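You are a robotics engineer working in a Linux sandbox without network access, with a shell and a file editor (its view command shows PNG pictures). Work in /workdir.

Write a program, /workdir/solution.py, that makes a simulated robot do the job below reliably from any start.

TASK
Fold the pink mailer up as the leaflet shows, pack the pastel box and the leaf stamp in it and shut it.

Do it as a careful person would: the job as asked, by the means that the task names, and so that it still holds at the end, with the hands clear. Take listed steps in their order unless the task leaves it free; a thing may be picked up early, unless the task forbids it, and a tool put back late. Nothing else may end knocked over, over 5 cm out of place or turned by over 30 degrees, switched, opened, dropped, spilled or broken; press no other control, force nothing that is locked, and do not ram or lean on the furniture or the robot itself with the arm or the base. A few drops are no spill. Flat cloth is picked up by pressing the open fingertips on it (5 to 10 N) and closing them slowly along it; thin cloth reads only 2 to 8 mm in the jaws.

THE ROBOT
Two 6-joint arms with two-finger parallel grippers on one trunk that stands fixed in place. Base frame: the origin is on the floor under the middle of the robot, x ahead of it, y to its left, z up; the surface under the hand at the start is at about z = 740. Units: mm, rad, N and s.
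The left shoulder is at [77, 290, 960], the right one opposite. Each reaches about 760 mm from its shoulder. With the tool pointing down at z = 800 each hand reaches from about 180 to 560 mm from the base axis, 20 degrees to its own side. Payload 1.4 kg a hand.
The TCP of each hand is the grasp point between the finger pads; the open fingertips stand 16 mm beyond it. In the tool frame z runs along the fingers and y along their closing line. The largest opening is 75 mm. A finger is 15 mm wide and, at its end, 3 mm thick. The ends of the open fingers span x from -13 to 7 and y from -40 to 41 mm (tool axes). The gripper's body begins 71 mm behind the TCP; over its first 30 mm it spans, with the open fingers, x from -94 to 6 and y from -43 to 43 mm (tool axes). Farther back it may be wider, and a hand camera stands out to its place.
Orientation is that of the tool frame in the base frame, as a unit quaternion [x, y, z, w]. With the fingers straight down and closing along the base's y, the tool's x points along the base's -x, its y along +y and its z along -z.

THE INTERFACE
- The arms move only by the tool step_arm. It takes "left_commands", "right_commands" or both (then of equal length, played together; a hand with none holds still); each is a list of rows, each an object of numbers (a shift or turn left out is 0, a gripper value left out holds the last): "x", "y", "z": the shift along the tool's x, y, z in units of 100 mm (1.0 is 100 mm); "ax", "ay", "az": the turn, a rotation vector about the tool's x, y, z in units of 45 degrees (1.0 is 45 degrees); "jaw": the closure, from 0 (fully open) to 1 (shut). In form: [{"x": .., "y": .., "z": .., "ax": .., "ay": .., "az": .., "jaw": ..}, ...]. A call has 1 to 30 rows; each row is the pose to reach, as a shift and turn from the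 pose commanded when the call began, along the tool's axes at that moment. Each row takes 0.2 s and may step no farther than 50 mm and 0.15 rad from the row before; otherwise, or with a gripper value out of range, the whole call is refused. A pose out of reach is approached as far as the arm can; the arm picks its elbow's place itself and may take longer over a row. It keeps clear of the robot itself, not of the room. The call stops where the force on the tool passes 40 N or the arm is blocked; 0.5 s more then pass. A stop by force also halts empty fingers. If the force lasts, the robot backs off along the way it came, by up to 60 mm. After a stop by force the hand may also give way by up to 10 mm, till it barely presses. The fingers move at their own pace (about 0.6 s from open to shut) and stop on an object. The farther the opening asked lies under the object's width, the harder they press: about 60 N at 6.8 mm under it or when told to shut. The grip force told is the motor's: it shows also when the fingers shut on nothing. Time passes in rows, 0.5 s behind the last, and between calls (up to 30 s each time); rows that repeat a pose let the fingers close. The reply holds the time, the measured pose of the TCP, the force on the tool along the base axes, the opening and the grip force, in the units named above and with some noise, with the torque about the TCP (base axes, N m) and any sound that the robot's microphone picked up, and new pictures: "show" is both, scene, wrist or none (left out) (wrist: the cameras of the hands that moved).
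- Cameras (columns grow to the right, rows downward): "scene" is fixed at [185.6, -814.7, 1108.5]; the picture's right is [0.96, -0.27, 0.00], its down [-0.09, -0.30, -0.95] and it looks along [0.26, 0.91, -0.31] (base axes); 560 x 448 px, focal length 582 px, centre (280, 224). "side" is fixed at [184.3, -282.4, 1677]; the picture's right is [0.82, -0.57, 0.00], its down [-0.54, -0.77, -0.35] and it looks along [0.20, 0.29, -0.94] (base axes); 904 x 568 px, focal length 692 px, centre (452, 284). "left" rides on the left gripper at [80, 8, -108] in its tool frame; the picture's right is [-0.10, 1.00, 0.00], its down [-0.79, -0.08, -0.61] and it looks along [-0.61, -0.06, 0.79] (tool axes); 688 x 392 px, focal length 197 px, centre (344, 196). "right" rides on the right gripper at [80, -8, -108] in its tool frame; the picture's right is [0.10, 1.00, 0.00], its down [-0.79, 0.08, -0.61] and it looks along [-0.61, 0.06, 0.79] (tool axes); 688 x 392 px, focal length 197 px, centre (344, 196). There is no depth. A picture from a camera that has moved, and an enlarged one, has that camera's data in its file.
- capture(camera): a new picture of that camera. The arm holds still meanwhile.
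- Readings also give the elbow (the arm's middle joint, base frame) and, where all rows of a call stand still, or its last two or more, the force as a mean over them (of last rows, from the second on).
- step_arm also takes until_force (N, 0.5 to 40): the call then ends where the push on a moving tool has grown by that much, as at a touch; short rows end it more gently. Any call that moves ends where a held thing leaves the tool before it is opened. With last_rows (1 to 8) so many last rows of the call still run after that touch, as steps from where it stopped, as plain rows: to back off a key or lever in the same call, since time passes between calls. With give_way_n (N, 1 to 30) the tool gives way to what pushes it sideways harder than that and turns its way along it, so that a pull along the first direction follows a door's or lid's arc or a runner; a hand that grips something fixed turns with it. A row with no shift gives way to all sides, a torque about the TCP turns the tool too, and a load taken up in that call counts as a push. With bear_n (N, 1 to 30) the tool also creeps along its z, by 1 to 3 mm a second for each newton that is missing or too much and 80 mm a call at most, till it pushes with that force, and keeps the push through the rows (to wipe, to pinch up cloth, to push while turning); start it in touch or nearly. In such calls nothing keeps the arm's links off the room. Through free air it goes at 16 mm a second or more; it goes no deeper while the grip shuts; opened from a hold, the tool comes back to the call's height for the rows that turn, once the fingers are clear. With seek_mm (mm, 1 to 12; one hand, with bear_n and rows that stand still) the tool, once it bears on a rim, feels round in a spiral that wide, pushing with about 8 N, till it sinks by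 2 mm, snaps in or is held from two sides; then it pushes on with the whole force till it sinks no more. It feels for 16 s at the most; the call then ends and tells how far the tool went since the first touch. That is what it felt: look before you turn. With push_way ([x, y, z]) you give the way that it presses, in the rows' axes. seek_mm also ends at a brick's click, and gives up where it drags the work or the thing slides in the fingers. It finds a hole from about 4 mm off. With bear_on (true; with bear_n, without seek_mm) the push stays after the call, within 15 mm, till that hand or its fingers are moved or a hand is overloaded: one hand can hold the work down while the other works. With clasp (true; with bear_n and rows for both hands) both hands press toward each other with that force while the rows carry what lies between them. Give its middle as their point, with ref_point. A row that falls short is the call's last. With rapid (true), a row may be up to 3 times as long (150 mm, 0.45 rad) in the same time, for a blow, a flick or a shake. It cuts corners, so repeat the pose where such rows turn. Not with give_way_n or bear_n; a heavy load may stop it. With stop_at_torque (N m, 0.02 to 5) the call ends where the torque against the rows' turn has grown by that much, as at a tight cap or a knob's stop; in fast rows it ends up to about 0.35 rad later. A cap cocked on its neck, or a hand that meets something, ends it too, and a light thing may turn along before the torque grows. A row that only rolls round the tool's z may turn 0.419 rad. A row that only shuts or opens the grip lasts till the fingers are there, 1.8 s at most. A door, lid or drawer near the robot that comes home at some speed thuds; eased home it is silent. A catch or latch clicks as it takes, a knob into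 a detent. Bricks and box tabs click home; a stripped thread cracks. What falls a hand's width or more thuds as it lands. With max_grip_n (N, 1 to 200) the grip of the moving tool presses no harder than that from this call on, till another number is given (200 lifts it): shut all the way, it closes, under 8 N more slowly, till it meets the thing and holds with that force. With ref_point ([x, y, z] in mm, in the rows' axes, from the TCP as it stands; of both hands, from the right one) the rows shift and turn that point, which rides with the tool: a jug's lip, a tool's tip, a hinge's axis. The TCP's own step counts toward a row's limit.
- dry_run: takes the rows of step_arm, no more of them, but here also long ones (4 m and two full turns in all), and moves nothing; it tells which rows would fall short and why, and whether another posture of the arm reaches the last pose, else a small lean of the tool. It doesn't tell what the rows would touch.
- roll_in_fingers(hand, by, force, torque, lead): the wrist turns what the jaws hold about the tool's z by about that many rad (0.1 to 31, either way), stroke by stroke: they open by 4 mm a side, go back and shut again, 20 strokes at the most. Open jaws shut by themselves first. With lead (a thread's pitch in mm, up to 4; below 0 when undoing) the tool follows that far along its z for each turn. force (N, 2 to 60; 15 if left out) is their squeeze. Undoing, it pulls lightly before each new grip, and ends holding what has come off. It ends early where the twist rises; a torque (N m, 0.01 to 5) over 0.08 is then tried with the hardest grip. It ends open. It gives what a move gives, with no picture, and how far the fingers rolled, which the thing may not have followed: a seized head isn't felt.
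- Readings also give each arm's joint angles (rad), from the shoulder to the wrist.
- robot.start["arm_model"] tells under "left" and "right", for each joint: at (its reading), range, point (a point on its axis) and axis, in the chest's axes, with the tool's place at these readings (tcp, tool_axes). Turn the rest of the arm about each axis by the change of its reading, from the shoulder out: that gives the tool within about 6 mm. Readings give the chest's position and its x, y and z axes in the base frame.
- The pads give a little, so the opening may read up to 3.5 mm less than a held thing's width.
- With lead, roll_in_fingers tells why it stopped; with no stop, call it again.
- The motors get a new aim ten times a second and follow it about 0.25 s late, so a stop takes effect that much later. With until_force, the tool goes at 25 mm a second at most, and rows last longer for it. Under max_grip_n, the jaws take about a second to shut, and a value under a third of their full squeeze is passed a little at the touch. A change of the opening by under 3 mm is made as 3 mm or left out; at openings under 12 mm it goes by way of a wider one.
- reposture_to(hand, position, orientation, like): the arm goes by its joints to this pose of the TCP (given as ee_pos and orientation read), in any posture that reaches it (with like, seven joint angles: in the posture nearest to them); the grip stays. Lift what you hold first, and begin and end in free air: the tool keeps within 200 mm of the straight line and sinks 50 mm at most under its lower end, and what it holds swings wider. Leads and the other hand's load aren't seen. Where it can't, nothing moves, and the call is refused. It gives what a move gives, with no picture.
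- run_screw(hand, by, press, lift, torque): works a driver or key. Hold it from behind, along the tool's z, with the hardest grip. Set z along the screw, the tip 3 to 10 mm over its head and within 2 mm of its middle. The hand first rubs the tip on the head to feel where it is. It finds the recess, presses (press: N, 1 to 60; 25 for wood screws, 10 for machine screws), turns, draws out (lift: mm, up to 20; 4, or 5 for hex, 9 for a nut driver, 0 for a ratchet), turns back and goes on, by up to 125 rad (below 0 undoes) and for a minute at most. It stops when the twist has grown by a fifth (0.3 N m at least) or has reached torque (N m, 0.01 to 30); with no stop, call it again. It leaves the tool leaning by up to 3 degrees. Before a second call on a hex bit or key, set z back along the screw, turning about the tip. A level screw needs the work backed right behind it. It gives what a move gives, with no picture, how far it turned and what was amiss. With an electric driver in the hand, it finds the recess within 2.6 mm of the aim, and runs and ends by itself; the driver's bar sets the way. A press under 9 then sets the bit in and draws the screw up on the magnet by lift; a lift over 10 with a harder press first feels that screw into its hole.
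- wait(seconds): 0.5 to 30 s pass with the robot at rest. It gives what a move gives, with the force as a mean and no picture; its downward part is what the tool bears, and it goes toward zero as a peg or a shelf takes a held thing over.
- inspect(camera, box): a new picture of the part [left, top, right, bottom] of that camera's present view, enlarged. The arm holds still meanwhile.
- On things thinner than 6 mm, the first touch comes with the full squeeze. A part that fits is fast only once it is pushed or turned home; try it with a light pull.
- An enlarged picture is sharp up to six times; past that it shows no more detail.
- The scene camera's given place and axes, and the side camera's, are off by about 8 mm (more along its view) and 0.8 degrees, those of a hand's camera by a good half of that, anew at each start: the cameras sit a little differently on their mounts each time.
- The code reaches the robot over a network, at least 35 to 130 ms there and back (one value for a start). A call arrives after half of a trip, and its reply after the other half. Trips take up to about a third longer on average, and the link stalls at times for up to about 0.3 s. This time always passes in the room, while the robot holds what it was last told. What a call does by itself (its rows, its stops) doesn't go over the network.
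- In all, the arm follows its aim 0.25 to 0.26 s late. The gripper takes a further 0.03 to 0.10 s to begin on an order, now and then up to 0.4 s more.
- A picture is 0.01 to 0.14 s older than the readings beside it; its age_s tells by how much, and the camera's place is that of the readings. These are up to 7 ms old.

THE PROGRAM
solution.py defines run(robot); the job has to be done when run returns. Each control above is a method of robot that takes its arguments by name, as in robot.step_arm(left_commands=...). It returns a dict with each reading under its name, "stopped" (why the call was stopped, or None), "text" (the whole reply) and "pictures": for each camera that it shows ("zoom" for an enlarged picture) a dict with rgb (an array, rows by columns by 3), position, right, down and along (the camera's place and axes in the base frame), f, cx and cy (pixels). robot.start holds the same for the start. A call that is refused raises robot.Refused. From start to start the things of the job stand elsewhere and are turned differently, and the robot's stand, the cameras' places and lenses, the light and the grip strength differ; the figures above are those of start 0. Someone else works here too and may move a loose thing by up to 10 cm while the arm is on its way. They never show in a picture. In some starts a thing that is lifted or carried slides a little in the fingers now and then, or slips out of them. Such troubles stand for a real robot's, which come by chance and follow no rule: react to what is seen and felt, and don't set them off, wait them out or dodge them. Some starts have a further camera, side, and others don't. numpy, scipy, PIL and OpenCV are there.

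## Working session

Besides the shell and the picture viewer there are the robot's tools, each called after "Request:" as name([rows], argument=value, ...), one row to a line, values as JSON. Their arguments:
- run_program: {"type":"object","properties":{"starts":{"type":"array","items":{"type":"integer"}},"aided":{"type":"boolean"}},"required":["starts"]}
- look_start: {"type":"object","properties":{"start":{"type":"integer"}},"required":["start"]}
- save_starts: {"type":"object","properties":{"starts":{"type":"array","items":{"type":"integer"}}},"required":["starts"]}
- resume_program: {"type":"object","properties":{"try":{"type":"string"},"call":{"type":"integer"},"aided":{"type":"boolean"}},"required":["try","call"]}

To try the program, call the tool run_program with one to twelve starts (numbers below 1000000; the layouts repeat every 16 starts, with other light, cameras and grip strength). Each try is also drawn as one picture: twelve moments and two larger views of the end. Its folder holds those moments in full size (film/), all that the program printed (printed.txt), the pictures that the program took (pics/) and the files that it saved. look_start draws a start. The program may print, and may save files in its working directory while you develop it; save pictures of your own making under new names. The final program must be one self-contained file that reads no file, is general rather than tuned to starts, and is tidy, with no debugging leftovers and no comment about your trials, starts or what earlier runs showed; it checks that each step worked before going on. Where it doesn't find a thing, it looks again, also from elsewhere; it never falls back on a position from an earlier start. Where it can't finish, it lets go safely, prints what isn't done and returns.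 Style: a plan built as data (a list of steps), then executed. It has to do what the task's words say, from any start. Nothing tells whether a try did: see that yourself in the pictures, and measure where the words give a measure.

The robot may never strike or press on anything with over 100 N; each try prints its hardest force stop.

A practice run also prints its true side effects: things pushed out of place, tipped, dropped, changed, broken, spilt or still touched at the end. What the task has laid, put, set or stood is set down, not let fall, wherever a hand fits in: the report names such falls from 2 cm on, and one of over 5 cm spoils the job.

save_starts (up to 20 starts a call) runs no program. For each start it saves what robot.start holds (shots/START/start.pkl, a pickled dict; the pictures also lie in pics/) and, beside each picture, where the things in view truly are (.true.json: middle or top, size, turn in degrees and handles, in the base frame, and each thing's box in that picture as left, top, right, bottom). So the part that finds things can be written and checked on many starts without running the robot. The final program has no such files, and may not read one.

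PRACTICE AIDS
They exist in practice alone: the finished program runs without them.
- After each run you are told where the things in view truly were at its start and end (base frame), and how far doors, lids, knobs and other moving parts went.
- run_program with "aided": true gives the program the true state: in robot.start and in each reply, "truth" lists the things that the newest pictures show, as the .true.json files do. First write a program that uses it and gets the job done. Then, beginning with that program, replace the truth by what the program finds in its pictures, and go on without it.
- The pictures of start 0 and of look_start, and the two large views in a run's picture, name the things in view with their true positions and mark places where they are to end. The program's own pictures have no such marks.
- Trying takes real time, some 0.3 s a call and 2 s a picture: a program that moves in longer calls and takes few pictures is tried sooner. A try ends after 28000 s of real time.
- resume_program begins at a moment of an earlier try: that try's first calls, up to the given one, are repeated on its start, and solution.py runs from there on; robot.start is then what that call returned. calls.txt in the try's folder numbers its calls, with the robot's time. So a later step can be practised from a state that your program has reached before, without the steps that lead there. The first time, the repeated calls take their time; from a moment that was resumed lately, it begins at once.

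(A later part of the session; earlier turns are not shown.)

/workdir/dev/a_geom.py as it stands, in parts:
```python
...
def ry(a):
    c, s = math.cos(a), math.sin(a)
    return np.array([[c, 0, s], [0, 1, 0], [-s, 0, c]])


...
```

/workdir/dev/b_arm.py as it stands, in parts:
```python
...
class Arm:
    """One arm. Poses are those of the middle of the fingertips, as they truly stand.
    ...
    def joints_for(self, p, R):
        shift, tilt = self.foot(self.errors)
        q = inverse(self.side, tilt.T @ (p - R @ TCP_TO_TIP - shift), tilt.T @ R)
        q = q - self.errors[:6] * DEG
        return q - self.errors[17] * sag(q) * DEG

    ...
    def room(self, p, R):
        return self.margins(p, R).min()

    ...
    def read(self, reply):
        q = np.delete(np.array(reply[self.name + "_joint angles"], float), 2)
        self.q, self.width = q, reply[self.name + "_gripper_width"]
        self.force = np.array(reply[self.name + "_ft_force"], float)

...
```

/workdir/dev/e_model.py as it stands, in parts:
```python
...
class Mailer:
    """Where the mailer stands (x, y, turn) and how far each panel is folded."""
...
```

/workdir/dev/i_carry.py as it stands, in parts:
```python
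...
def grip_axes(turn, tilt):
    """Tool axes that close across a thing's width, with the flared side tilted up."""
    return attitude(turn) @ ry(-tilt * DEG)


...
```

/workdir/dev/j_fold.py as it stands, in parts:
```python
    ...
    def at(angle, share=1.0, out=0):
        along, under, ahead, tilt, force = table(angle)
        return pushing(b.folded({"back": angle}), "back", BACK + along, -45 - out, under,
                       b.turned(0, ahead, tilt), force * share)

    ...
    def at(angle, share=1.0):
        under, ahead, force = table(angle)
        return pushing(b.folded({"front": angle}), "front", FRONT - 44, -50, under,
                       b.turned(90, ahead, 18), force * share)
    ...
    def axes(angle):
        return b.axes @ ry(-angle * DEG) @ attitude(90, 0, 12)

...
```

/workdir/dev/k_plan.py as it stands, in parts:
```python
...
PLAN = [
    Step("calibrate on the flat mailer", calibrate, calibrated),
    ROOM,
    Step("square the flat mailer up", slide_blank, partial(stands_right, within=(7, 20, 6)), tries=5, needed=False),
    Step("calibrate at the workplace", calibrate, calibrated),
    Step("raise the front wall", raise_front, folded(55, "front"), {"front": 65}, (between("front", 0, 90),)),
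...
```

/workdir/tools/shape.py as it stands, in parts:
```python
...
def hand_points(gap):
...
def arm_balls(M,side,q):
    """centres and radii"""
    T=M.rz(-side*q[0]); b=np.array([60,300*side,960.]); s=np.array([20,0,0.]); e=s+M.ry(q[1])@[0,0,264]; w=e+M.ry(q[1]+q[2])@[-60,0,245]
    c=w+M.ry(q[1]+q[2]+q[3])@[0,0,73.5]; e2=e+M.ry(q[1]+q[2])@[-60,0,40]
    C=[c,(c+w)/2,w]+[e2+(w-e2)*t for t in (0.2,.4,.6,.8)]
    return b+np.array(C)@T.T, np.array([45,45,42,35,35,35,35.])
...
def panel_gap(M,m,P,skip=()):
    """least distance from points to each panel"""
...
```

```bash
cd /workdir; cat dev/e_model.py dev/f_things.py; cat tools/shape.py; cat tools/dry.py; cat build.py
```

```text
# ----------------------------------------------------------------------------------------------
# The mailer as hinged panels
# ----------------------------------------------------------------------------------------------
def mirrored(half):
    return half + [(u, -v) for u, v in half[::-1]]


def list_panels():
    """Name: (parent, a point of the hinge, the way out from it, outline), all as on the flat blank."""
    panels = {
        "floor": (None, (0, 0), (1, 0), mirrored([(-51.6, 88.3), (51.6, 88.3)])),
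        "front": ("floor", (-51.6, 0), (-1, 0), mirrored(
            [(-102, 2.5), (-107.2, 9.5), (-112.5, 11), (-112.5, 85.6), (-51.6, 85.6)])),
        "back": ("floor", (51.6, 0), (1, 0), mirrored([(51.6, 85.6), (112.4, 85.6)])),
        "lid": ("back", (112.4, 0), (1, 0), mirrored([(112.4, 78), (212.2, 78)])),
        "tuck": ("lid", (212.2, 0), (1, 0), mirrored(
            [(212.2, 73), (245, 73), (253.5, 71.3), (260.7, 66.5), (265.5, 59.4), (267.2, 51)]))}
    ear = [(54.8, 85), (54.8, 130), (58, 133), (95, 133), (109, 108), (110.7, 85)]
    for hand, s in SIDE.items():
        for name, parent, v, outline in (
                ("front ear", "front", 85, [(-u, v) for u, v in ear]),
                ("back ear", "back", 85, ear),
                ("wing", "lid", 77, [(115, 77), (116.5, 88), (122, 100), (131, 110), (143, 120),
                                     (157.5, 129.5), (188, 129.5), (206, 77)]),
                ("outer wall", "floor", 88.3, [(-53, 88.3), (-53, 149.3), (53, 149.3), (53, 88.3)]),
                ("wall top", hand + " outer wall", 149.3, [(-49, 149.3), (-49, 156.1), (49, 156.1), (49, 149.3)]),
                ("inner wall", hand + " wall top", 156.1, [(-49, 156.1), (-46, 215.7), (-9.5, 215.7), (-8, 218.5),
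                                                           (8, 218.5), (9.5, 215.7), (46, 215.7), (49, 156.1)])):
            panels[f"{hand} {name}"] = (parent, (np.mean(outline, 0)[0], s * v), (0, s),
                                        [(u, s * v) for u, v in outline])
    return {name: (*panel[:3], np.array(panel[3], float)) for name, panel in panels.items()}


PANELS = list_panels()
PANEL_EDGES = {name: along_edges(panel[3], 5.0) for name, panel in PANELS.items()}


def on_panel(name, uv):
    """Which of these points of the flat blank belong to a panel."""
    outline = PANELS[name][3]
    a, b = outline - uv[:, None], np.roll(outline, -1, 0) - uv[:, None]
    return np.abs(np.arctan2(a[..., 0] * b[..., 1] - a[..., 1] * b[..., 0], (a * b).sum(-1)).sum(1)) > 3


def cut_edges(name):
    """Points, directions and outward normals of a panel's edges that are cut across the flutes."""
    points, ways = PANEL_EDGES[name]
    out = ways @ [[0, -1], [1, 0]]
    out[on_panel(name, points + out)] *= -1
    free = (np.abs(ways[:, 1]) > 0.6) & ~np.any([on_panel(other, points + 4 * out) for other in PANELS
                                                 if name == PANELS[other][0] or other == PANELS[name][0]], 0)
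    return points[free], ways[free], out[free]


PANEL_CUTS = {name: cut_edges(name) for name in PANELS}
CUT_COUNT = sum(len(points) for points, _, _ in PANEL_CUTS.values())


class Mailer:
    """Where the mailer stands (x, y, turn) and how far each panel is folded."""

    def __init__(self, pose, folds=None):
        self.pose = np.array(pose, float)
        self.folds = {name: 0.0 for name in PANELS if name != "floor"} | (folds or {})
        self.origin, self.axes = placed(self.pose)
        self.frames = {"floor": (self.origin, self.axes)}

    def folded(self, folds):
        return Mailer(self.pose, self.folds | folds)

    def frame(self, name):
        """Shift and turn that take a point of the flat blank to where its panel has it now."""
        if name not in self.frames:
            parent, hinge, out, _ = PANELS[name]
            shift, axes = self.frame(parent)
            pivot, turn = vec(*hinge, CARD / 2), rot(vec(out[1], -out[0], 0) * self.folds[name] * DEG)
            self.frames[name] = shift + axes @ (pivot - turn @ pivot), axes @ turn
        return self.frames[name]

    def at(self, u, v, z, panel="floor"):
        shift, axes = self.frame(panel)
        return shift + axes @ vec(u, v, z)

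    def way(self, u, v, z, panel="floor"):
        return self.frame(panel)[1] @ vec(u, v, z)

    def local(self, point):
        return (point - self.origin) @ self.axes

    def turned(self, roll=0.0, ahead=0.0, left=0.0):
        return self.axes @ attitude(roll, ahead, left)

    def slabs(self):
        return [(*self.frame(name), panel[3], CARD) for name, panel in PANELS.items()]

    def lay(self, edges, z):
        """Edges of the flat blank (points and directions, by panel), as they stand now."""
        rows = [(shift + z * axes[:, 2] + points @ axes[:, :2].T, *[way @ axes[:, :2].T for way in ways])
                for name, (points, *ways) in edges.items() for shift, axes in [self.frame(name)]]
        return [np.concatenate(column) for column in zip(*rows)]

    def edges(self):
        """Points and directions: first the middles of the cut edges, then the rims of both faces."""
        return [np.concatenate(column) for column in zip(
            self.lay(PANEL_CUTS, CARD / 2), self.lay(PANEL_EDGES, 0.3), self.lay(PANEL_EDGES, CARD - 0.3))]

    def cuts_seen(self, eye):
        """The numbers of the points on cut edges that face an eye and that no panel hides from it."""
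        X, _, out = self.lay(PANEL_CUTS, CARD / 2)
        index = np.flatnonzero((unit(eye - X) * out).sum(1) > 0.35)
        for name in PANELS:
            shift, axes = self.frame(name)
            a, b = ((p - shift) @ axes - CARD / 2 * UP for p in (X[index] + out[index], eye))
            crossing = a + (b - a) * (a[:, 2] / (a[:, 2] - b[2] + 1e-9))[:, None]
            index = index[~((a[:, 2] * b[2] < -1) & on_panel(name, crossing[:, :2]))]
        return index


def hangs_on(name, hinges):
    return name is not None and (name in hinges or hangs_on(PANELS[name][0], hinges))


def search_pose(pictures, box, loose, reach):
    """The pose within `reach` at which most of the panels that don't hang on a `loose` hinge are
    seen as pink."""
    points = np.concatenate([
        [box.local(box.at(*(0.9 * point + 0.1 * PANELS[name][3].mean(0)), CARD / 2, name)) for point in points[::3]]
        for name, (points, _) in PANEL_EDGES.items() if not hangs_on(name, loose)])
    best = box.pose
    for span, turn, count in ((reach, min(reach / 2, 36), 21), (reach / 7, 4, 9)):
        steps = np.linspace(-1, 1, count)
        shifts = np.stack(np.meshgrid(steps, steps, [0.0]), -1).reshape(-1, 3) * span
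        scored = []
        for angle in best[2] + turn * steps[::2]:
            X = (points @ rz(angle * DEG).T + vec(*best[:2], TABLE))[None] + shifts[:, None]
            score = sum(sample(p.pink - 2 * p.green.astype(np.float32), np.clip(p.project(X), -9, 3000)).mean(1)
                        for p in pictures) / len(pictures)
            score -= 2e-4 * (np.linalg.norm(shifts[:, :2] + best[:2] - box.pose[:2], axis=1) + abs(angle - box.pose[2]))
            scored.append((score.max(), *(best[:2] + shifts[score.argmax(), :2]), angle))
        best = vec(*max(scored)[1:])
    return best


def mismatch(pictures, box):
    """How badly a state of the mailer fits the pictures; only differences count."""
    total = 0.0
    for p in pictures:
        mask = p.cover(box) > 0
        pixel = (np.linalg.norm(box.origin - p.p) / p.f) ** 2
        total += pixel * (0.2 * mask.sum() + 0.8 * p.green[mask].sum() - 1.2 * p.pink[mask].sum())
        xy = np.clip(p.project(box.lay(PANEL_CUTS, CARD / 2)[0]), -9, 3000)[None]
        pale = cv2.dilate(p.pale, np.ones((3, 3))).clip(0, 0.7) - 0.2 * p.near_card
        total -= 30 * sample(pale, xy)[0, box.cuts_seen(p.p)].sum()
    return total / len(pictures)


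def fit_mailer(pictures, box, choices, reach):
    """The mailer's state from pictures, starting from `box`. `choices` holds lists of folds, of
    each of which one is the case. Gives None unless the result fits well."""
    def refine(box, spreads):
        names = list(spreads)

        def make(x):
            return Mailer(x[:3], box.folds | dict(zip(names, x[3:])))
        x, agree = fit_outline(pictures, make, np.r_[box.pose, [box.folds[n] for n in names]],
                               np.r_[20, 20, 10, list(spreads.values())])
        return make(x), agree

    loose = {name for options in choices for name in options[0]}
    box = Mailer(search_pose(pictures, box, loose, reach), box.folds)
    for _ in range(2 if choices else 1):
        for options in choices:
            box = min((box.folded(folds) for folds in [{}, *options]), key=lambda other: (
                mismatch(pictures, other) + 0.6 * sum(abs(other.folds[n] - box.folds[n]) for n in options[0])))
        box, agree = refine(box, {n: 6.0 if n in loose else 2.0 for n, angle in box.folds.items()
                                  if n in loose or hangs_on(n, {k for k, a in box.folds.items() if abs(a) > 5})})
    inside = [(p, cv2.erode(p.cover(box), np.ones((5, 5))) > 0) for p in pictures]
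    pink, green = (sum(getattr(p, colour)[mask].sum() for p, mask in inside) for colour in ("pink", "green"))
    return box if agree > 60 and green < 0.05 * pink else None


# ----------------------------------------------------------------------------------------------
# The things to pack, and the free part of the table
# ----------------------------------------------------------------------------------------------
SIZES = {"pastel box": (96, 52, 18), "leaf stamp": (62, 44, 18)}


def rectangle(length, width):
    return np.array([(-1, -1), (-1, 1), (1, 1), (1, -1)]) * (length / 2, width / 2)


class Thing:
    """A block with its middle at (x, y), its length turned by `turn` and its foot at height z."""

    def __init__(self, name, pose, z=TABLE):
        self.name, self.pose, self.z = name, np.array(pose, float), z
        self.length, self.width, self.height = SIZES[name]
        self.outline = rectangle(self.length, self.width)
        self.foot, self.axes = vec(*pose[:2], z), rz(pose[2] * DEG)

    def slabs(self):
        return [(self.foot, self.axes, self.outline, self.height)]

    def edges(self):
        points, ways = along_edges(self.outline, 3.0)
        X = [np.c_[points, np.full(len(points), z)] for z in (0, self.height)]
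        X += [np.c_[self.outline, np.full(4, z)] for z in np.arange(3, self.height - 2, 3)]
        way = [np.c_[ways, np.zeros(len(ways))]] * 2 + [np.tile(UP, (4, 1))] * (len(X) - 2)
        return self.foot + np.concatenate(X) @ self.axes.T, np.concatenate(way) @ self.axes.T


def colours_of(name, picture):
    """Masks of the colours of a thing's top: all of them, and the one that marks it out."""
    a, b = picture.ab[..., 0], picture.ab[..., 1]
    bright = picture.light > 0.7 * np.median(picture.light[picture.ground]) if picture.ground.any() else a > 9
    if name == "leaf stamp":
        tan = (a > 0.04) & (a < 0.5) & (b > -0.56) & (b < -0.24) & (picture.light > 40)
        return tan, (a < -0.15) & (b < -0.1) & ~picture.green | tan
    blue = (b > 0.22) & (picture.light > 30)
    return ~picture.ground & (bright | blue), blue


def find_thing(name, pictures, z=TABLE, near=None, reach=0.0):
    """A thing standing at height z, anywhere or within `reach` of a point; None if it isn't seen."""
    length, width, height = SIZES[name]
    corner, size, step = (MAP_CORNER, MAP_SIZE, MAP_STEP) if near is None else (
        near[:2] - reach - 80, (int(reach + 80),) * 2, 2.0)
    found = []
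    for picture in pictures:
        own, mark = colours_of(name, picture)
        own, mark, ground = (picture.from_above(m, corner, size, step, z + height) for m in (own, mark, picture.ground))
        window = (round(44 / step),) * 2
        votes = own * (cv2.blur(mark, (2 * window[0],) * 2) > 0.02) - ground
        hollow = cv2.dilate((cv2.blur(mark, window) > 0.05).astype(np.uint8), np.ones(window))
        score, cell, turn = best_match(np.where(hollow > 0, votes, np.minimum(votes, 0)), step,
                                       rectangle(length, width), np.arange(0, 180, 10), 16)
        thing = Thing(name, vec(*(corner + step * np.array(cell)), turn), z)
        inside = picture.cover(thing) > 0
        if score > 0.55 and inside.any() and colours_of(name, picture)[0][inside].mean() > 0.4:
            found.append((score, thing))
    for _, thing in sorted(found, key=lambda match: -match[0]):
        pose, agree = fit_outline(pictures, lambda x: Thing(name, x, z), thing.pose, (20, 20, 20), card=False)
        if agree > 35:
            return Thing(name, pose, z)
    return None


def footprint(shapes, margin=0.0):
    """The cells of the table's map under outlines, each given with its pose (x, y, turn)."""
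    cells = np.zeros(MAP_SIZE, np.uint8)
    for outline, pose in shapes:
        corners = (outline @ rz(pose[2] * DEG)[:2, :2].T + pose[:2] - MAP_CORNER) / MAP_STEP
        cv2.fillPoly(cells, [np.int32(np.round(corners[:, ::-1]))], 1)
    return cv2.distanceTransform(1 - cells, cv2.DIST_L2, 3) * MAP_STEP <= margin


def free_table(pictures, shapes):
    """The cells that are seen as green top, or lie under the given outlines."""
    green = np.any([p.from_above(cv2.erode(p.green.astype(np.uint8), np.ones((3, 3))),
                                 MAP_CORNER, MAP_SIZE, MAP_STEP, TABLE) > 0.9 for p in pictures], 0)
    green = cv2.morphologyEx(green.astype(np.uint8), cv2.MORPH_OPEN, np.ones((3, 3)))
    labels = cv2.connectedComponents(green | footprint(shapes, 14))[1]
    top = labels == np.bincount(labels[green > 0]).argmax()
    hull = np.zeros(MAP_SIZE, np.uint8)
    cv2.fillConvexPoly(hull, cv2.convexHull(cv2.findNonZero(green * top)), 1)
    return (cv2.morphologyEx(top.astype(np.uint8), cv2.MORPH_CLOSE, np.ones((7, 7))) & hull) > 0


import numpy as np
Dd=[0,9,21,30,39,48,56,62,78]; XM=[-5,-13,-23,-32,-41,-54,-72,-94,-94]
def hand_points(gap):
    P=[]
    for d in list(range(0,30,3))+list(range(30,88,6)):
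        xm=np.interp(d,Dd,XM); t=np.interp(d,[0,15,30,45,60,78],[2.5,5,9.5,16,21,24])
        for x in np.linspace(xm,6,max(3,int((6-xm)/7))):
            tt=t*np.interp(x,[-94,-10],[0.55,1])
            for s in (-1,1): P+=[(x,s*gap/2,-d),(x,s*(gap/2+tt),-d)]
    for d in (87,102):
        P+=[(x,y,-d) for x in np.linspace(-94,6,11) for y in np.linspace(-43,43,9)]
    P+=[(x,y,-122) for x in (-92,-75) for y in (-30,0,30)]
    P+=[(-44+29*np.cos(a),29*np.sin(a),-d) for a in np.arange(12)*np.pi/6 for d in range(110,200,15)]
    P+=[(x,0,-138) for x in range(-10,80,8)]+[(86+x,y,-137+z) for x,z in ((14,0),(-14,0),(0,14),(0,-14)) for y in (-18,0,18)]
    return np.array(P,float)
def arm_balls(M,side,q):
    """centres and radii"""
    T=M.rz(-side*q[0]); b=np.array([60,300*side,960.]); s=np.array([20,0,0.]); e=s+M.ry(q[1])@[0,0,264]; w=e+M.ry(q[1]+q[2])@[-60,0,245]
    c=w+M.ry(q[1]+q[2]+q[3])@[0,0,73.5]; e2=e+M.ry(q[1]+q[2])@[-60,0,40]
    C=[c,(c+w)/2,w]+[e2+(w-e2)*t for t in (0.2,.4,.6,.8)]
    return b+np.array(C)@T.T, np.array([45,45,42,35,35,35,35.])
def beam(P):
    d=np.c_[np.maximum(P[:,0]-150,0),np.maximum(np.maximum(P[:,2]-895,840-P[:,2]),0)]
    return np.hypot(*d.T)
def panel_gap(M,m,P,skip=()):
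    """least distance from points to each panel"""
    import cv2
    out={}
    for n,(par,h,o,poly) in M.PANELS.items():
        if n in skip: continue
        t,A=m.frame(n); Q=(P-t)@A; poly=np.array(poly); a=poly; b=np.roll(poly,-1,0); ab=b-a
        w=Q[:,None,:2]-a; tt=np.clip((w*ab).sum(-1)/((ab*ab).sum(-1)+1e-9),0,1); d=np.linalg.norm(w-tt[...,None]*ab,axis=-1).min(1)
        ins=(((a[:,1]>Q[:,None,1])!=(b[:,1]>Q[:,None,1]))&(Q[:,None,0]<a[:,0]+ab[:,0]*(Q[:,None,1]-a[:,1])/(ab[:,1]+1e-12))).sum(1)%2==1
        d[ins]=0; D=np.hypot(d,np.abs(Q[:,2]-1.5))-1.5; k=D.argmin(); out[n]=(D[k],k)
    return out
"""dry.py steps(comma) : kinematic check of plan steps over mailer poses; prints the worst clearances per op line"""
import os,sys,glob,types,numpy as np
sys.path.append('/workdir/tools'); from shape import *
from scipy.spatial import cKDTree
src=''.join(open(f).read() for f in sorted(glob.glob('/workdir/dev/[a-y]_*.py')))
M=types.ModuleType('sol'); sys.modules['sol']=M; exec(src,M.__dict__)
class Mock:
    Refused=KeyError
    def reply(s,**k):
        r=dict(stopped=None,text='')
        for n,a in s.job.arms.items():
            r[n+'_joint angles']=np.insert(a.wanted+a.way*M.PLAY,2,0); r[n+'_gripper_width']=a.aim.gap; r[n+'_ft_force']=-a.aim.push
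        return r
    step_arm=reposture_to=wait=reply
def make(pose,folds):
    m=Mock(); job=M.Job.__new__(M.Job); m.job=job; g=job.rig=M.Rig.__new__(M.Rig); g.robot=m; g.clicks=0
    job.arms=g.arms={n:M.Arm(n) for n in M.SIDE}; job.box=M.Mailer(pose,folds); job.reached=set(); job.way_back={}; job.things={}
    for n,a in job.arms.items():
        s=a.side; a.aim=M.Aim(M.vec(max(pose[0],340)-25,pose[1]+s*200,870),M.attitude(0,8,-s*25),0.,M.ZERO,0,False); a.wanted=a.joints_for(a.aim.p,a.aim.R); a.sent=a.lead()[:2]
    g.take(m.reply()); return job
REC={n:[] for n in M.SIDE}; cmd=M.Arm.command; mv=M.Rig.move; W={}; EASE=[]
def command(a,aim):
    r=cmd(a,aim); q=M.inverse(a.side,*r[:2]); e=a.eased(aim); EASE.append((np.linalg.norm(M.rotvec(e.R@aim.R.T))/M.DEG,a.name[0]+str(a.margins(aim.middle(),aim.R).argmin()))); REC[a.name].append((e,a.wanted,a.wanted+M.strain(a.side,a.wanted,M.TCP_TO_TIP+M.vec(0,aim.finger*aim.gap/2,0),aim.push))); return r
M.Arm.command=command
def geo(n,aim,q):
    H=hand_points(aim.gap); return H,aim.middle()+H@aim.R.T,*arm_balls(M,M.SIDE[n],q)
def move(g,paths,*a,**k):
    f=sys._getframe(1)
    if f.f_code.co_name=='go': f=f.f_back
    tag=f'{CUR[0]} {f.f_code.co_name}:{f.f_lineno-f.f_code.co_firstlineno}'; w=W.setdefault(tag,{})
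    def low(key,v,info=''):
        if v<w.get(key,(1e9,))[0]: w[key]=(v,info,tuple(CUR[1]))
    for n in REC: REC[n].clear()
    EASE.clear()
    try: r=mv(g,paths,*a,**k)
    except M.Trouble as e: low('room',-1,'fail'); raise
    N=max(map(len,REC.values())); low('ease',-max(EASE)[0],max(EASE)[1]); EASE.clear()
    for i in sorted(set(range(0,N,2))|{N-1}):
        G={}
        for n in REC:
            aim,q,qs=REC[n][i] if REC[n] else (g.arms[n].aim,g.arms[n].wanted,0); G[n]=H,P,C,R=geo(n,aim,q)
            if REC[n]:
                low('beam',min(beam(P).min(),(beam(C)-R)[:3].min())); low('table',min(P[H[:,2]<-25,2].min()-740,(C[:,2]-R).min()-740))
                for key,x in (('room',q),('cmd',qs)):
                    mg=np.minimum(x-M.JOINT_LOW,M.JOINT_HIGH-x); mg[2]=min(mg[2],x[2]-.4); low(key,mg.min(),n[0]+str(mg.argmin()+1))
                far=CUR[1][0]+CUR[2]; low('leaf',((far+(P[:,2]-740)*0.5-P[:,0])*0.9).min())
                if f.f_code.co_name in ('park','hold_floor','hold_strip','grip_front','hold_rim','carry','pack','bend_strip','clasp_strip','roll_wall','seat_wall','square_walls','set_front'):
                    b=CUR[3] if f.f_code.co_name=='park' else JOB[0].box; keep=('lid','tuck','left wing','right wing')+(('front','back') if f.f_code.co_name in ('hold_floor','roll_wall','seat_wall') else ()) if f.f_code.co_name!='park' else list(M.PANELS)
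                    skip=[k for k in M.PANELS if k not in keep]
                    for p,(d,k) in panel_gap(M,b,P[H[:,2]<-10],skip).items(): low('card',d,n[0]+' '+p)
                    for p,(d,k) in panel_gap(M,b,C[:3],skip).items(): low('wristcard',d-50,n[0]+' '+p)
        (_,P,C,R),(_,P2,C2,R2)=G.values(); t,t2=cKDTree(P),cKDTree(P2)
        low('hands',min(t.query(P2)[0].min(),(t.query(C2)[0]-R2).min(),(t2.query(C)[0]-R).min(),(np.linalg.norm(C[:,None]-C2,axis=-1)-R[:,None]-R2).min()))
    return r
M.Rig.move=move
LIM=dict(room=0.0,cmd=-0.03,beam=12,table=8,hands=15,leaf=12,card=1,wristcard=5,ease=-5)
M.workplaces=lambda job: [job.box.pose+(10,0,0)]
folds={}; want=[int(k) for k in sys.argv[1].split(',')]
for k,step in enumerate(M.PLAN):
    after=folds|(step.expected or {})
    if k in want:
        xs=eval(sys.argv[2]) if len(sys.argv)>2 else (318,445) if k<6 else (315,362) if k<9 else (368,388)
        for x in xs:
            for y,t in ((15,5),(-15,5),(15,-5),(-15,-5)):
                job=make((x,y,t),folds); JOB=[job]; CUR=(k,(x,y,t),275 if k<9 else 200,M.Mailer((x,y,t),after))
                try: step.do(job); job.park()
                except M.Trouble as e: pass
    folds=after
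for tag,w in W.items():
    bad=[f"{k}={v:.2f} {i}{p}" if k in('room','cmd') else f"{k}={v:.0f} {i}{p}" for k,(v,i,p) in w.items() if v<LIM[k]]
    if bad: print(tag,'; '.join(bad).replace(', ',','))
#!/usr/bin/env python3
"""build.py final | build.py STOP [state.pkl|-] [extra.py]"""
import sys,glob,base64,zlib
src=''.join(open(f).read() for f in sorted(glob.glob('/workdir/dev/[a-y]_*.py')))
if sys.argv[1]!='final':
    blob=repr(base64.b64encode(zlib.compress(open(sys.argv[2],'rb').read())).decode()) if len(sys.argv)>2 and sys.argv[2]!='-' else 'None'
    src+=open('/workdir/dev/z_dev.py').read()+f'\nSTOP={sys.argv[1]}\nRESUME={blob}\n'+(open(sys.argv[3]).read() if len(sys.argv)>3 else '')
open('/workdir/solution.py','w').write(src)
compile(src,'s','exec')
```

```bash
cd /workdir; cat > /tmp/pk.py <<'E'
import sys,glob,types,numpy as np
sys.path.append('/workdir/tools'); from shape import *
src=''.join(open(f).read() for f in sorted(glob.glob('/workdir/dev/[a-y]_*.py')))
M=types.ModuleType('sol'); sys.modules['sol']=M; exec(src,M.__dict__)
folds={}
for st in M.PLAN[:21]: folds|=st.expected or {}
print(folds)
arm=M.Arm('left')
for lid in (-24,-14):
  b=M.Mailer((378,0,0),folds|{'lid':lid})
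  for tilt in (8,16,24):
    for lean in (0,6):
      best=None
      for u in (-3,0,3,6,9):
        for v in (-10,0,10):
          R=b.axes@M.ry(-lean*M.DEG)@M.grip_axes(-90,tilt); out={}
          for z in (13,30,50,70,90):
            p=b.at(u,v,z); H=hand_points(57); P=p+H@R.T
            for n,(d,k) in panel_gap(M,b,P,('floor',)).items():
                n=n.replace('inner wall','side').replace('wall top','side').replace('outer wall','side'); out[n]=min(out.get(n,99),d)
            C,r=arm_balls(M,1,arm.joints_for(p,R))
            out['wrist']=min(out.get('wrist',99),min(d for d,k in panel_gap(M,b,C[:3]).values())-45)
            out['room']=min(out.get('room',99),100*arm.room(p,R))
          s=min(out.values())
          if not best or s>best[0]: best=(s,u,v,out)
      print(lid,tilt,lean,best[1:3],{k:round(x) for k,x in best[3].items() if x<22})
E
python3 /tmp/pk.py; ./lg 'STEP|LOOK|FIND|FINAL' 070 | cut -c1-170
```

```text
{'front': 88, 'back': 88, 'right front ear': 87, 'right back ear': 87, 'left front ear': 87, 'left back ear': 87, 'left outer wall': 90, 'left wall top': 91, 'left inner wall': 89, 'right outer wall': 90, 'right wall top': 91, 'right inner wall': 89, 'left wing': 95, 'right wing': 95, 'tuck': 74, 'lid': -24}
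-24 8 0 (3, -10) {'front': 9, 'back': 3, 'lid': 3, 'tuck': 9, 'left wing': 12, 'right front ear': 21, 'right back ear': 21, 'right wing': -1, 'right side': 17, 'wrist': 8}
-24 8 6 (9, -10) {'front': 8, 'back': 3, 'lid': 3, 'tuck': 8, 'left wing': 18, 'right front ear': 18, 'right wing': -1, 'right side': 14, 'wrist': 21}
-24 16 0 (0, 10) {'front': 5, 'back': 5, 'lid': 5, 'tuck': 9, 'right wing': 9, 'wrist': 11}
-24 16 6 (6, 10) {'front': 3, 'back': 6, 'lid': 6, 'tuck': 10, 'right wing': 9}
-24 24 0 (0, 0) {'front': 4, 'back': 4, 'lid': 4, 'tuck': 8, 'right wing': 12, 'wrist': 11}
-24 24 6 (6, 0) {'front': 3, 'back': 4, 'lid': 4, 'tuck': 10, 'right wing': 12}
-14 8 0 (-3, 0) {'front': 3, 'back': 8, 'lid': 8, 'tuck': -1, 'left wing': 17, 'right wing': -1, 'right side': 21, 'wrist': -7}
-14 8 6 (0, -10) {'front': -1, 'back': 12, 'lid': 12, 'tuck': -1, 'left wing': 16, 'right front ear': 18, 'right wing': -1, 'right side': 14, 'wrist': 9}
-14 16 0 (-3, 0) {'front': 2, 'back': 8, 'lid': 7, 'tuck': -1, 'left wing': 21, 'right wing': -1, 'wrist': -7}
-14 16 6 (3, 0) {'front': 1, 'back': 9, 'lid': 8, 'tuck': -1, 'right wing': -1, 'wrist': 6}
-14 24 0 (-3, 0) {'front': 2, 'back': 6, 'lid': 6, 'tuck': -1, 'left wing': 20, 'right wing': 12, 'wrist': -8}
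-14 24 6 (-3, -10) {'front': -1, 'back': 13, 'lid': 13, 'tuck': -1, 'right wing': 3, 'wrist': 11}
== runs/070_start0
[307]0s STEP 12 square the front and back walls
[320] LOOK 389,4,-5 err [3.1 -4.8 0.2] F=88-0 B=88-0 lbe=85+4 rbe=86+7 1s
[320]69s STEP 13 make room
[322] FIND pastel box 486,252,90 err [5.5 -3.7] -0.7
[338] FIND pastel box 523,263,90 err [6. -5.2] 0.1
[341] FIND leaf stamp 380,-360,0 err [4.3 -5.5] -0.5
[345] LOOK 390,5,-5 err [3.9 -4.3 0.3] lbe=85+4 rbe=86+6 2s
[345]120s STEP 14 roll the left side wall over its ears
[372] LOOK 395,9,-6 err [3.7 -4.1 -0.1] F=89-0 B=89-0 lo=90+2 lt=94-3 li=85+4 rbe=86+4 2s
[372]230s STEP 15 roll the right side wall over its ears
[403] LOOK 397,3,-3 err [3.6 -4.8 -0.1] F=89-0 B=89-1 li=86+3 rfe=89-4 ro=90+0 rt=95-3 ri=85+4 2s
[403]361s STEP 16 pack the pastel box
[405] FIND pastel box 523,264,90 err [5.9 -4. ] 0.2
[425] FIND pastel box 440,4,86 err [2.8 -3.9] 0.4
[429] LOOK failed 25
[432] LOOK 345,-111,-7 err [2.5 -3.5 -0.3] L=-1+3 rfe=89-4 ri=85+4 1s
[432]439s STEP 17 pack the leaf stamp
[434] FIND leaf stamp 380,-361,0 err [4.2 -5.7] -1.1
[450] FIND leaf stamp 380,-117,89 err [-1.8 -10.8] -3.3
[455] LOOK failed 25
[458] LOOK failed 120
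[463] LOOK failed 120
[468] LOOK 324,51,-4 err [3.8 -4.6 -0.4] rfe=89-4 ri=85+4 1s
[468]516s STEP 18 fold the left wing
[480] LOOK 324,52,-4 err [3.1 -3.6 -0.3] L=-2+2 lw=95-4 rfe=89-4 ri=86+3 2s
[480]576s STEP 19 fold the right wing
[492] LOOK 324,52,-4 err [3.4 -4.2 -0.1] L=-1+4 lw=95-3 rfe=89-4 rw=96+2 ri=86+3 2s
[492]636s STEP 20 fold the tuck flap
[507] LOOK 323,52,-4 err [3.4 -4.6 -0.6] L=-25+2 T=75-0 lw=95-3 rfe=90-4 rw=96+3 ri=86+3 4s
[507]724s STEP 21 shut the lid
[521] LOOK 323,50,-4 err [4.2 -4.5 -0.6] L=91+0 T=89-1 lw=95-3 rfe=89-4 rw=96+3 ri=86+3 2s
[521] FINAL M319,54,-3,0 P437,8,749,86,0 L382,-106,749,92,0 rfe=89 rt=93 ro=90 ri=86 lt=93 lo=90 li=87 lfe=89 F=89 rbe=90 lbe=90 B=91 lw=95 L=91 rw=96 T=89
```

```bash
cd /workdir; ./lg 'STEP|LOOK|TROUB|END' 065 | cut -c1-130; sed -n 1,200p dev/c_pic.py
```

```text
== runs/065_start0
[0] STEP 0 calibrate on the flat mailer
[61] LOOK 393,-6,20 err [4. -4.1 -0.2] 1s
[64] LOOK 393,-6,20 err [4. -4. -0.2] 1s
[64] STEP 1 make room
[105] LOOK 393,-6,20 err [3.6 -4.1 -0.2] 1s
[105] STEP 2 square the flat mailer up
[115] LOOK 376,-1,8 err [3.1 -4.4 -0.7] 1s
[115] STEP 2 square the flat mailer up
[125] LOOK 371,0,4 err [3.4 -3.9 -0.2] 1s
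[125] STEP 3 calibrate at the workplace
[186] LOOK 371,0,4 err [3.5 -3.8 -0.1] 1s
[189] LOOK 371,0,4 err [3.5 -3.7 -0.1] 1s
[189] STEP 4 raise the front wall
[221] LOOK 376,8,11 err [3.4 -3.7 0.3] F=73+1 1s
[221] STEP 5 draw the mailer to its workplace
[229] LOOK 361,4,-1 err [4.1 -3.9 -0. ] F=73+1 1s
[229] STEP 6 raise the back wall
[245] LOOK 362,5,-1 err [3.2 -4.2 0.2] F=70+1 B=42+0 1s
[245] STEP 7 set the back wall upright
[257] LOOK 362,5,-1 err [3.1 -3.2 0.2] B=88+2 L=2-2 lbe=-13-0 rbe=-13+0 1s
[257] STEP 8 draw the mailer to its workplace
[265] LOOK 384,4,-3 err [3.9 -4.5 -0.3] F=76-3 1s
[265] STEP 9 set the front wall upright
[277] LOOK 384,3,-3 err [4.3 -4.1 -0.3] F=88-1 B=82+2 lfe=-12+0 rfe=-12+1 1s
[277] STEP 10 fold the right ears in
[292] LOOK 384,2,-3 err [3. -3.7 -0.4] F=81-1 B=78+1 rfe=88-1 rbe=86+9 1s
[292] STEP 11 fold the left ears in
[307] LOOK 384,3,-3 err [2.7 -4.4 -0.1] F=81+4 B=76-1 lfe=88+0 lbe=85+6 rbe=86+9 1s
[307] STEP 12 square the front and back walls
[320] LOOK 390,5,-5 err [2.8 -4.5 0. ] F=88+1 B=88-0 lbe=85+6 rbe=86+9 1s
[320] END CRASH ~~~~~~~~~^^^^^^^^^^^^^^^^^^^^^^^^
== runs/065_start3
[0] STEP 0 calibrate on the flat mailer
[61] LOOK 372,-63,-4 err [-2.9 1.7 0.7] 1s
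[64] LOOK 372,-63,-4 err [-2.9 1.7 0.6] 1s
[64] STEP 1 make room
[97] LOOK 372,-63,-4 err [-3.3 1.9 0.6] 1s
[97] STEP 2 square the flat mailer up
[107] LOOK 373,-13,-2 err [-2.8 1.7 0.5] 1s
[107] STEP 3 calibrate at the workplace
[168] LOOK 374,-13,-2 err [-2.3 1.7 0.4] 1s
[171] LOOK 374,-13,-2 err [-2.2 1.7 0.4] 1s
[171] STEP 4 raise the front wall
[205] LOOK 379,-6,4 err [-2. 2.3 0.5] F=72+1 1s
[205] STEP 5 draw the mailer to its workplace
[214] LOOK 359,8,-2 err [-2.2 2.1 0.4] F=72+9 1s
[214] STEP 6 raise the back wall
[230] LOOK 361,9,-1 err [-2.8 2.5 -0.3] F=69+1 B=40-0 1s
[230] STEP 7 set the back wall upright
[242] LOOK 362,8,-1 err [-2.4 2.4 0.6] B=87+0 L=1-1 lbe=-13+0 rbe=-13+0 2s
[242] STEP 8 draw the mailer to its workplace
[250] LOOK 384,2,-2 err [-2.2 2.7 0.1] F=77+8 1s
[250] STEP 10 fold the right ears in
[265] LOOK 383,1,-2 err [-2.7 2. -0.2] F=66+2 B=77+0 rfe=85+2 rbe=86+9 1s
[265] STEP 11 fold the left ears in
[280] LOOK 383,1,-2 err [-3. 2.2 -0. ] F=65+2 B=77-1 lfe=87+18 lbe=85+10 rbe=86+9 1s
[280] STEP 12 square the front and back walls
[293] LOOK 387,3,-3 err [-2.7 2.1 -0.2] F=72+1 B=88-1 lfe=87+18 lbe=84+10 rbe=86+9 1s
[293] STEP 12 square the front and back walls
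[306] LOOK 392,4,-4 err [-3.2 2.4 0.5] F=72+1 B=88-1 lfe=87+18 lbe=84+11 rbe=86+10 1s
[306] END FAILED 12 could not square the front and back walls
# ----------------------------------------------------------------------------------------------
# Pictures
# ----------------------------------------------------------------------------------------------
PINK, GREEN = vec(0.35, 0.0), vec(-0.13, -0.21)     # log(R/G), log(B/G) in neutral light


def sample(image, xy):
    return cv2.remap(image, xy[..., 0].astype(np.float32), xy[..., 1].astype(np.float32),
                     cv2.INTER_LINEAR, borderMode=cv2.BORDER_CONSTANT, borderValue=0)


def chroma(rgb):
    logs = np.log(rgb + 4)
    return logs[..., [0, 2]] - logs[..., 1:2]


def colour_cast(rgb):
    """The shift of chroma that best explains a picture as pink card on the green top."""
    smooth = cv2.GaussianBlur(rgb.astype(np.float32), (0, 0), 1.2)
    ab = chroma(smooth)[(smooth.max(-1) > 50) & (smooth.max(-1) < 245)]
    counts = np.histogram2d(ab[:, 0], ab[:, 1], 200, [[-1, 1], [-1, 1]])[0].astype(np.float32)
    counts = cv2.GaussianBlur(counts, (0, 0), 1.5)
    shifts = np.stack(np.meshgrid(np.arange(-0.2, 0.3, 0.005), np.arange(-0.2, 0.2, 0.005)), -1)
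    score = np.prod([sample(counts, (shifts + c)[..., ::-1] * 100 + 99.5) + 1
                     for c in (PINK, GREEN)], axis=0)
    return shifts.reshape(-1, 2)[score.argmax()]


class Picture:
    """A picture with its camera's pose, masks of what is pink card and green top, and a map of the
    thin pale lines that are the card's cut edges."""

    def __init__(self, data, cast, camera):
        self.camera, self.rgb, self.joints = camera, data["rgb"], None
        self.p = np.array(data["position"], float)
        U, _, V = np.linalg.svd(np.array([data["right"], data["down"], data["along"]], float).T)
        self.R, self.f, self.c = U @ V, data["f"], vec(data["cx"], data["cy"]) - 0.5
        self.smooth = cv2.GaussianBlur(self.rgb.astype(np.float32), (0, 0), 0.7)
        self.smooth *= np.exp(-vec(cast[0], 0, cast[1])).astype(np.float32)
        self.ab, self.light = chroma(self.smooth), self.smooth.max(-1)
        a, b = self.ab[..., 0], self.ab[..., 1]
        self.pink = (a > 0.2) & (a < 0.8) & (np.abs(b) < 0.14) & (self.light > 35)
        self.green = (a < -0.02) & (a > -0.3) & (b < -0.09) & (b > -0.35) & (self.light > 20)
        self.ground = self.pink | self.green
        self.near_card = cv2.dilate(self.pink.astype(np.float32), np.ones((7, 7))) * (self.light > 45)
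        dip = cv2.morphologyEx(np.hypot(a, b), cv2.MORPH_BLACKHAT, np.ones((5, 5)))
        self.pale = cv2.GaussianBlur(np.clip(dip / 0.12 - 0.3, 0, 1.5) * self.near_card, (0, 0), 1.0)

    def project(self, X, p=None, R=None):
        Y = (X - (self.p if p is None else p)) @ (self.R if R is None else R)
        return self.c + self.f * Y[..., :2] / np.maximum(Y[..., 2:], 1)

    def on_plane(self, xy, z):
        rays = np.concatenate([(xy - self.c) / self.f, np.ones(xy.shape[:-1] + (1,))], -1) @ self.R.T
        return self.p + rays * ((z - self.p[2]) / rays[..., 2:])

    def from_above(self, image, corner, size, step, z):
        """`image` laid on the plane at height z: rows go along x and columns along y."""
        x, y = np.meshgrid(corner[0] + step * np.arange(size[0]),
                           corner[1] + step * np.arange(size[1]), indexing="ij")
        X = np.stack([x, y, np.full_like(x, z, float)], -1)
        xy = np.where(((X - self.p) @ self.R[:, 2] > 5)[..., None], self.project(X), -9)
        return sample(image.astype(np.float32), np.clip(xy, -9, 3000))

    def rims(self, xy, normal, reach, card=True):
        """Along each normal, the offset (px) of the nearest step from pink card out to the green
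        top, or else from anything else out to either of them."""
        t = np.arange(-reach - 3, reach + 3.01, 0.5)
        line = np.clip(xy[:, None] + normal[:, None] * t[None, :, None], -9, 3000)
        if card:
            inner, outer, level = self.pink, self.green, self.smooth[..., 0] - 1.05 * self.smooth[..., 1]
        else:
            inner, outer = ~self.ground, self.ground
            level = cv2.GaussianBlur(inner.astype(np.float32), (0, 0), 1.0)
        inner, outer, level = (sample(m.astype(np.float32), line) for m in (inner, outer, level))
        slope, t = level[:, 5:-7] - level[:, 7:-5], t[6:-6]
        score = slope * ((inner[:, :-12] > 0.5) & (outer[:, 12:] > 0.5)) * (1 - 0.5 * np.abs(t) / (reach + 1))
        return peak(score, slope, t)

    def cuts(self, xy, normal, reach):
        """Along each normal, the offset (px) of the nearest cut edge."""
        t = np.arange(-reach, reach + 0.01, 0.5)
        pale = sample(self.pale, np.clip(xy[:, None] + normal[:, None] * t[None, :, None], -9, 3000))
        return peak((pale - 0.25) * (1 - 0.5 * np.abs(t) / (reach + 1)), pale, t)

    def cover(self, body, scale=1):
        """The mask of what a body covers in this picture, `scale` times as fine."""
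        mask = np.zeros(np.multiply(self.light.shape, scale), np.uint8)
        for shift, axes, outline, height in body.slabs():
            low, high = (np.int32(8 * scale * np.clip(self.project(
                shift + outline @ axes[:, :2].T + z * axes[:, 2]), -3000, 3000)) for z in (0, height))
            for face in [low, high, *np.stack([low, np.roll(low, 1, 0), np.roll(high, 1, 0), high], 1)]:
                cv2.fillPoly(mask, [face], 1, shift=3)
        return mask


def peak(score, curve, t):
    """Per row: where (in t) the score is highest, refined on the curve, and whether it is > 0."""
    i, k = np.arange(len(score)), score.argmax(1)
    before, after = curve[i, np.maximum(k - 1, 0)], curve[i, np.minimum(k + 1, len(t) - 1)]
    bend = np.minimum(before - 2 * curve[i, k] + after, -1e-6)
    return t[k] + (t[1] - t[0]) * np.clip(0.5 * (before - after) / bend, -1, 1), score[i, k] > 0


def along_edges(outline, step=4.0, spare=1.5):
    """Points along a closed outline, with the direction of their edge."""
    points, ways = [], []
    for a, b in zip(outline, np.roll(outline, -1, 0)):
        length = np.linalg.norm(b - a)
        if length > 2 * spare + 1:
            n = max(1, int(length / step))
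            for t in (np.arange(n) + 0.5) / n:
                points.append(a + (b - a) * (spare + t * (length - 2 * spare)) / length)
                ways.append((b - a) / length)
    return np.array(points), np.array(ways)


def fit_outline(pictures, make, start, spread, card=True, reaches=(10, 6, 4, 3, 3)):
    """The numbers x for which the body make(x) has the outline seen in the pictures, starting
    from `start`, which is good to about `spread`. Also gives how many outline points agree."""
    x, agree = np.array(start, float), 0
    for reach in reaches:
        body = make(x)
        X, way = body.edges()
        matches = []
        for picture in pictures:
            xy = picture.project(X)
            normal = unit(picture.project(X + way) - xy) @ [[0, -1], [1, 0]]
            mask = picture.cover(body, 3)
            free = [(sample(mask, 3 * np.clip(xy[:, None] + k * normal[:, None] * vec(0.8, 2, 3.5)[:, None],
                                              -9, 3000)) == 0).all(1) for k in (1, -1)]
            normal[free[1]] *= -1
            rims = np.flatnonzero(free[0] ^ free[1])
            kinds = ([(rims[rims >= CUT_COUNT], picture.rims), (body.cuts_seen(picture.p), picture.cuts)] if card
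                     else [(rims, partial(picture.rims, card=False))])
            for index, search in kinds:
                index = index[(X[index] - picture.p) @ picture.R[:, 2] > 30]
                if len(index):
                    offset, seen = search(xy[index], normal[index], reach)
                    index, offset = index[seen], offset[seen]
                    matches.append((picture, index, normal[index], (xy[index] * normal[index]).sum(1) + offset))
        if sum(len(match[1]) for match in matches) < 12:
            return x, 0

        def gaps(x):
            X = make(x).edges()[0]
            return np.concatenate([(p.project(X[i]) * n).sum(1) - found for p, i, n, found in matches])

        r = gaps(x)
        J = np.array([gaps(x + 0.05 * e) - r for e in np.eye(len(x))]).T / 0.05
        prior, change = np.diag(4 / np.square(spread)), np.zeros(len(x))
        for _ in range(5):
            weight = 1 / (1 + ((r + J @ change) / max(0.8, reach / 4)) ** 2)
            change = -np.linalg.solve(J.T @ (J * weight[:, None]) + prior,
                                      J.T @ (weight * r) + prior @ (x - start))
        x, agree = x + change, int((np.abs(r + J @ change) < 1.5).sum())
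    return x, agree


def best_match(votes, step, outline, turns, ring):
    """Score, map cell and turn at which an outline has the most votes in it and the fewest in a
    ring round it."""
    half = int((np.linalg.norm(outline, axis=1).max() + ring) / step) + 1
    best = (-1.0, (0, 0), 0.0)
    for turn in turns:
        shape = np.zeros((2 * half + 1,) * 2, np.float32)
        corners = outline @ rz(turn * DEG)[:2, :2].T / step + half
        cv2.fillPoly(shape, [np.int32(np.round(corners[:, ::-1]))], 1)
        wider = cv2.dilate(shape, np.ones((2 * round(ring / step) + 1,) * 2))
        score = cv2.filter2D(votes, -1, 2 * shape - wider, borderType=cv2.BORDER_CONSTANT) / wider.sum()
        if score.max() > best[0]:
            best = score.max(), np.unravel_index(score.argmax(), score.shape), turn
    return best
```

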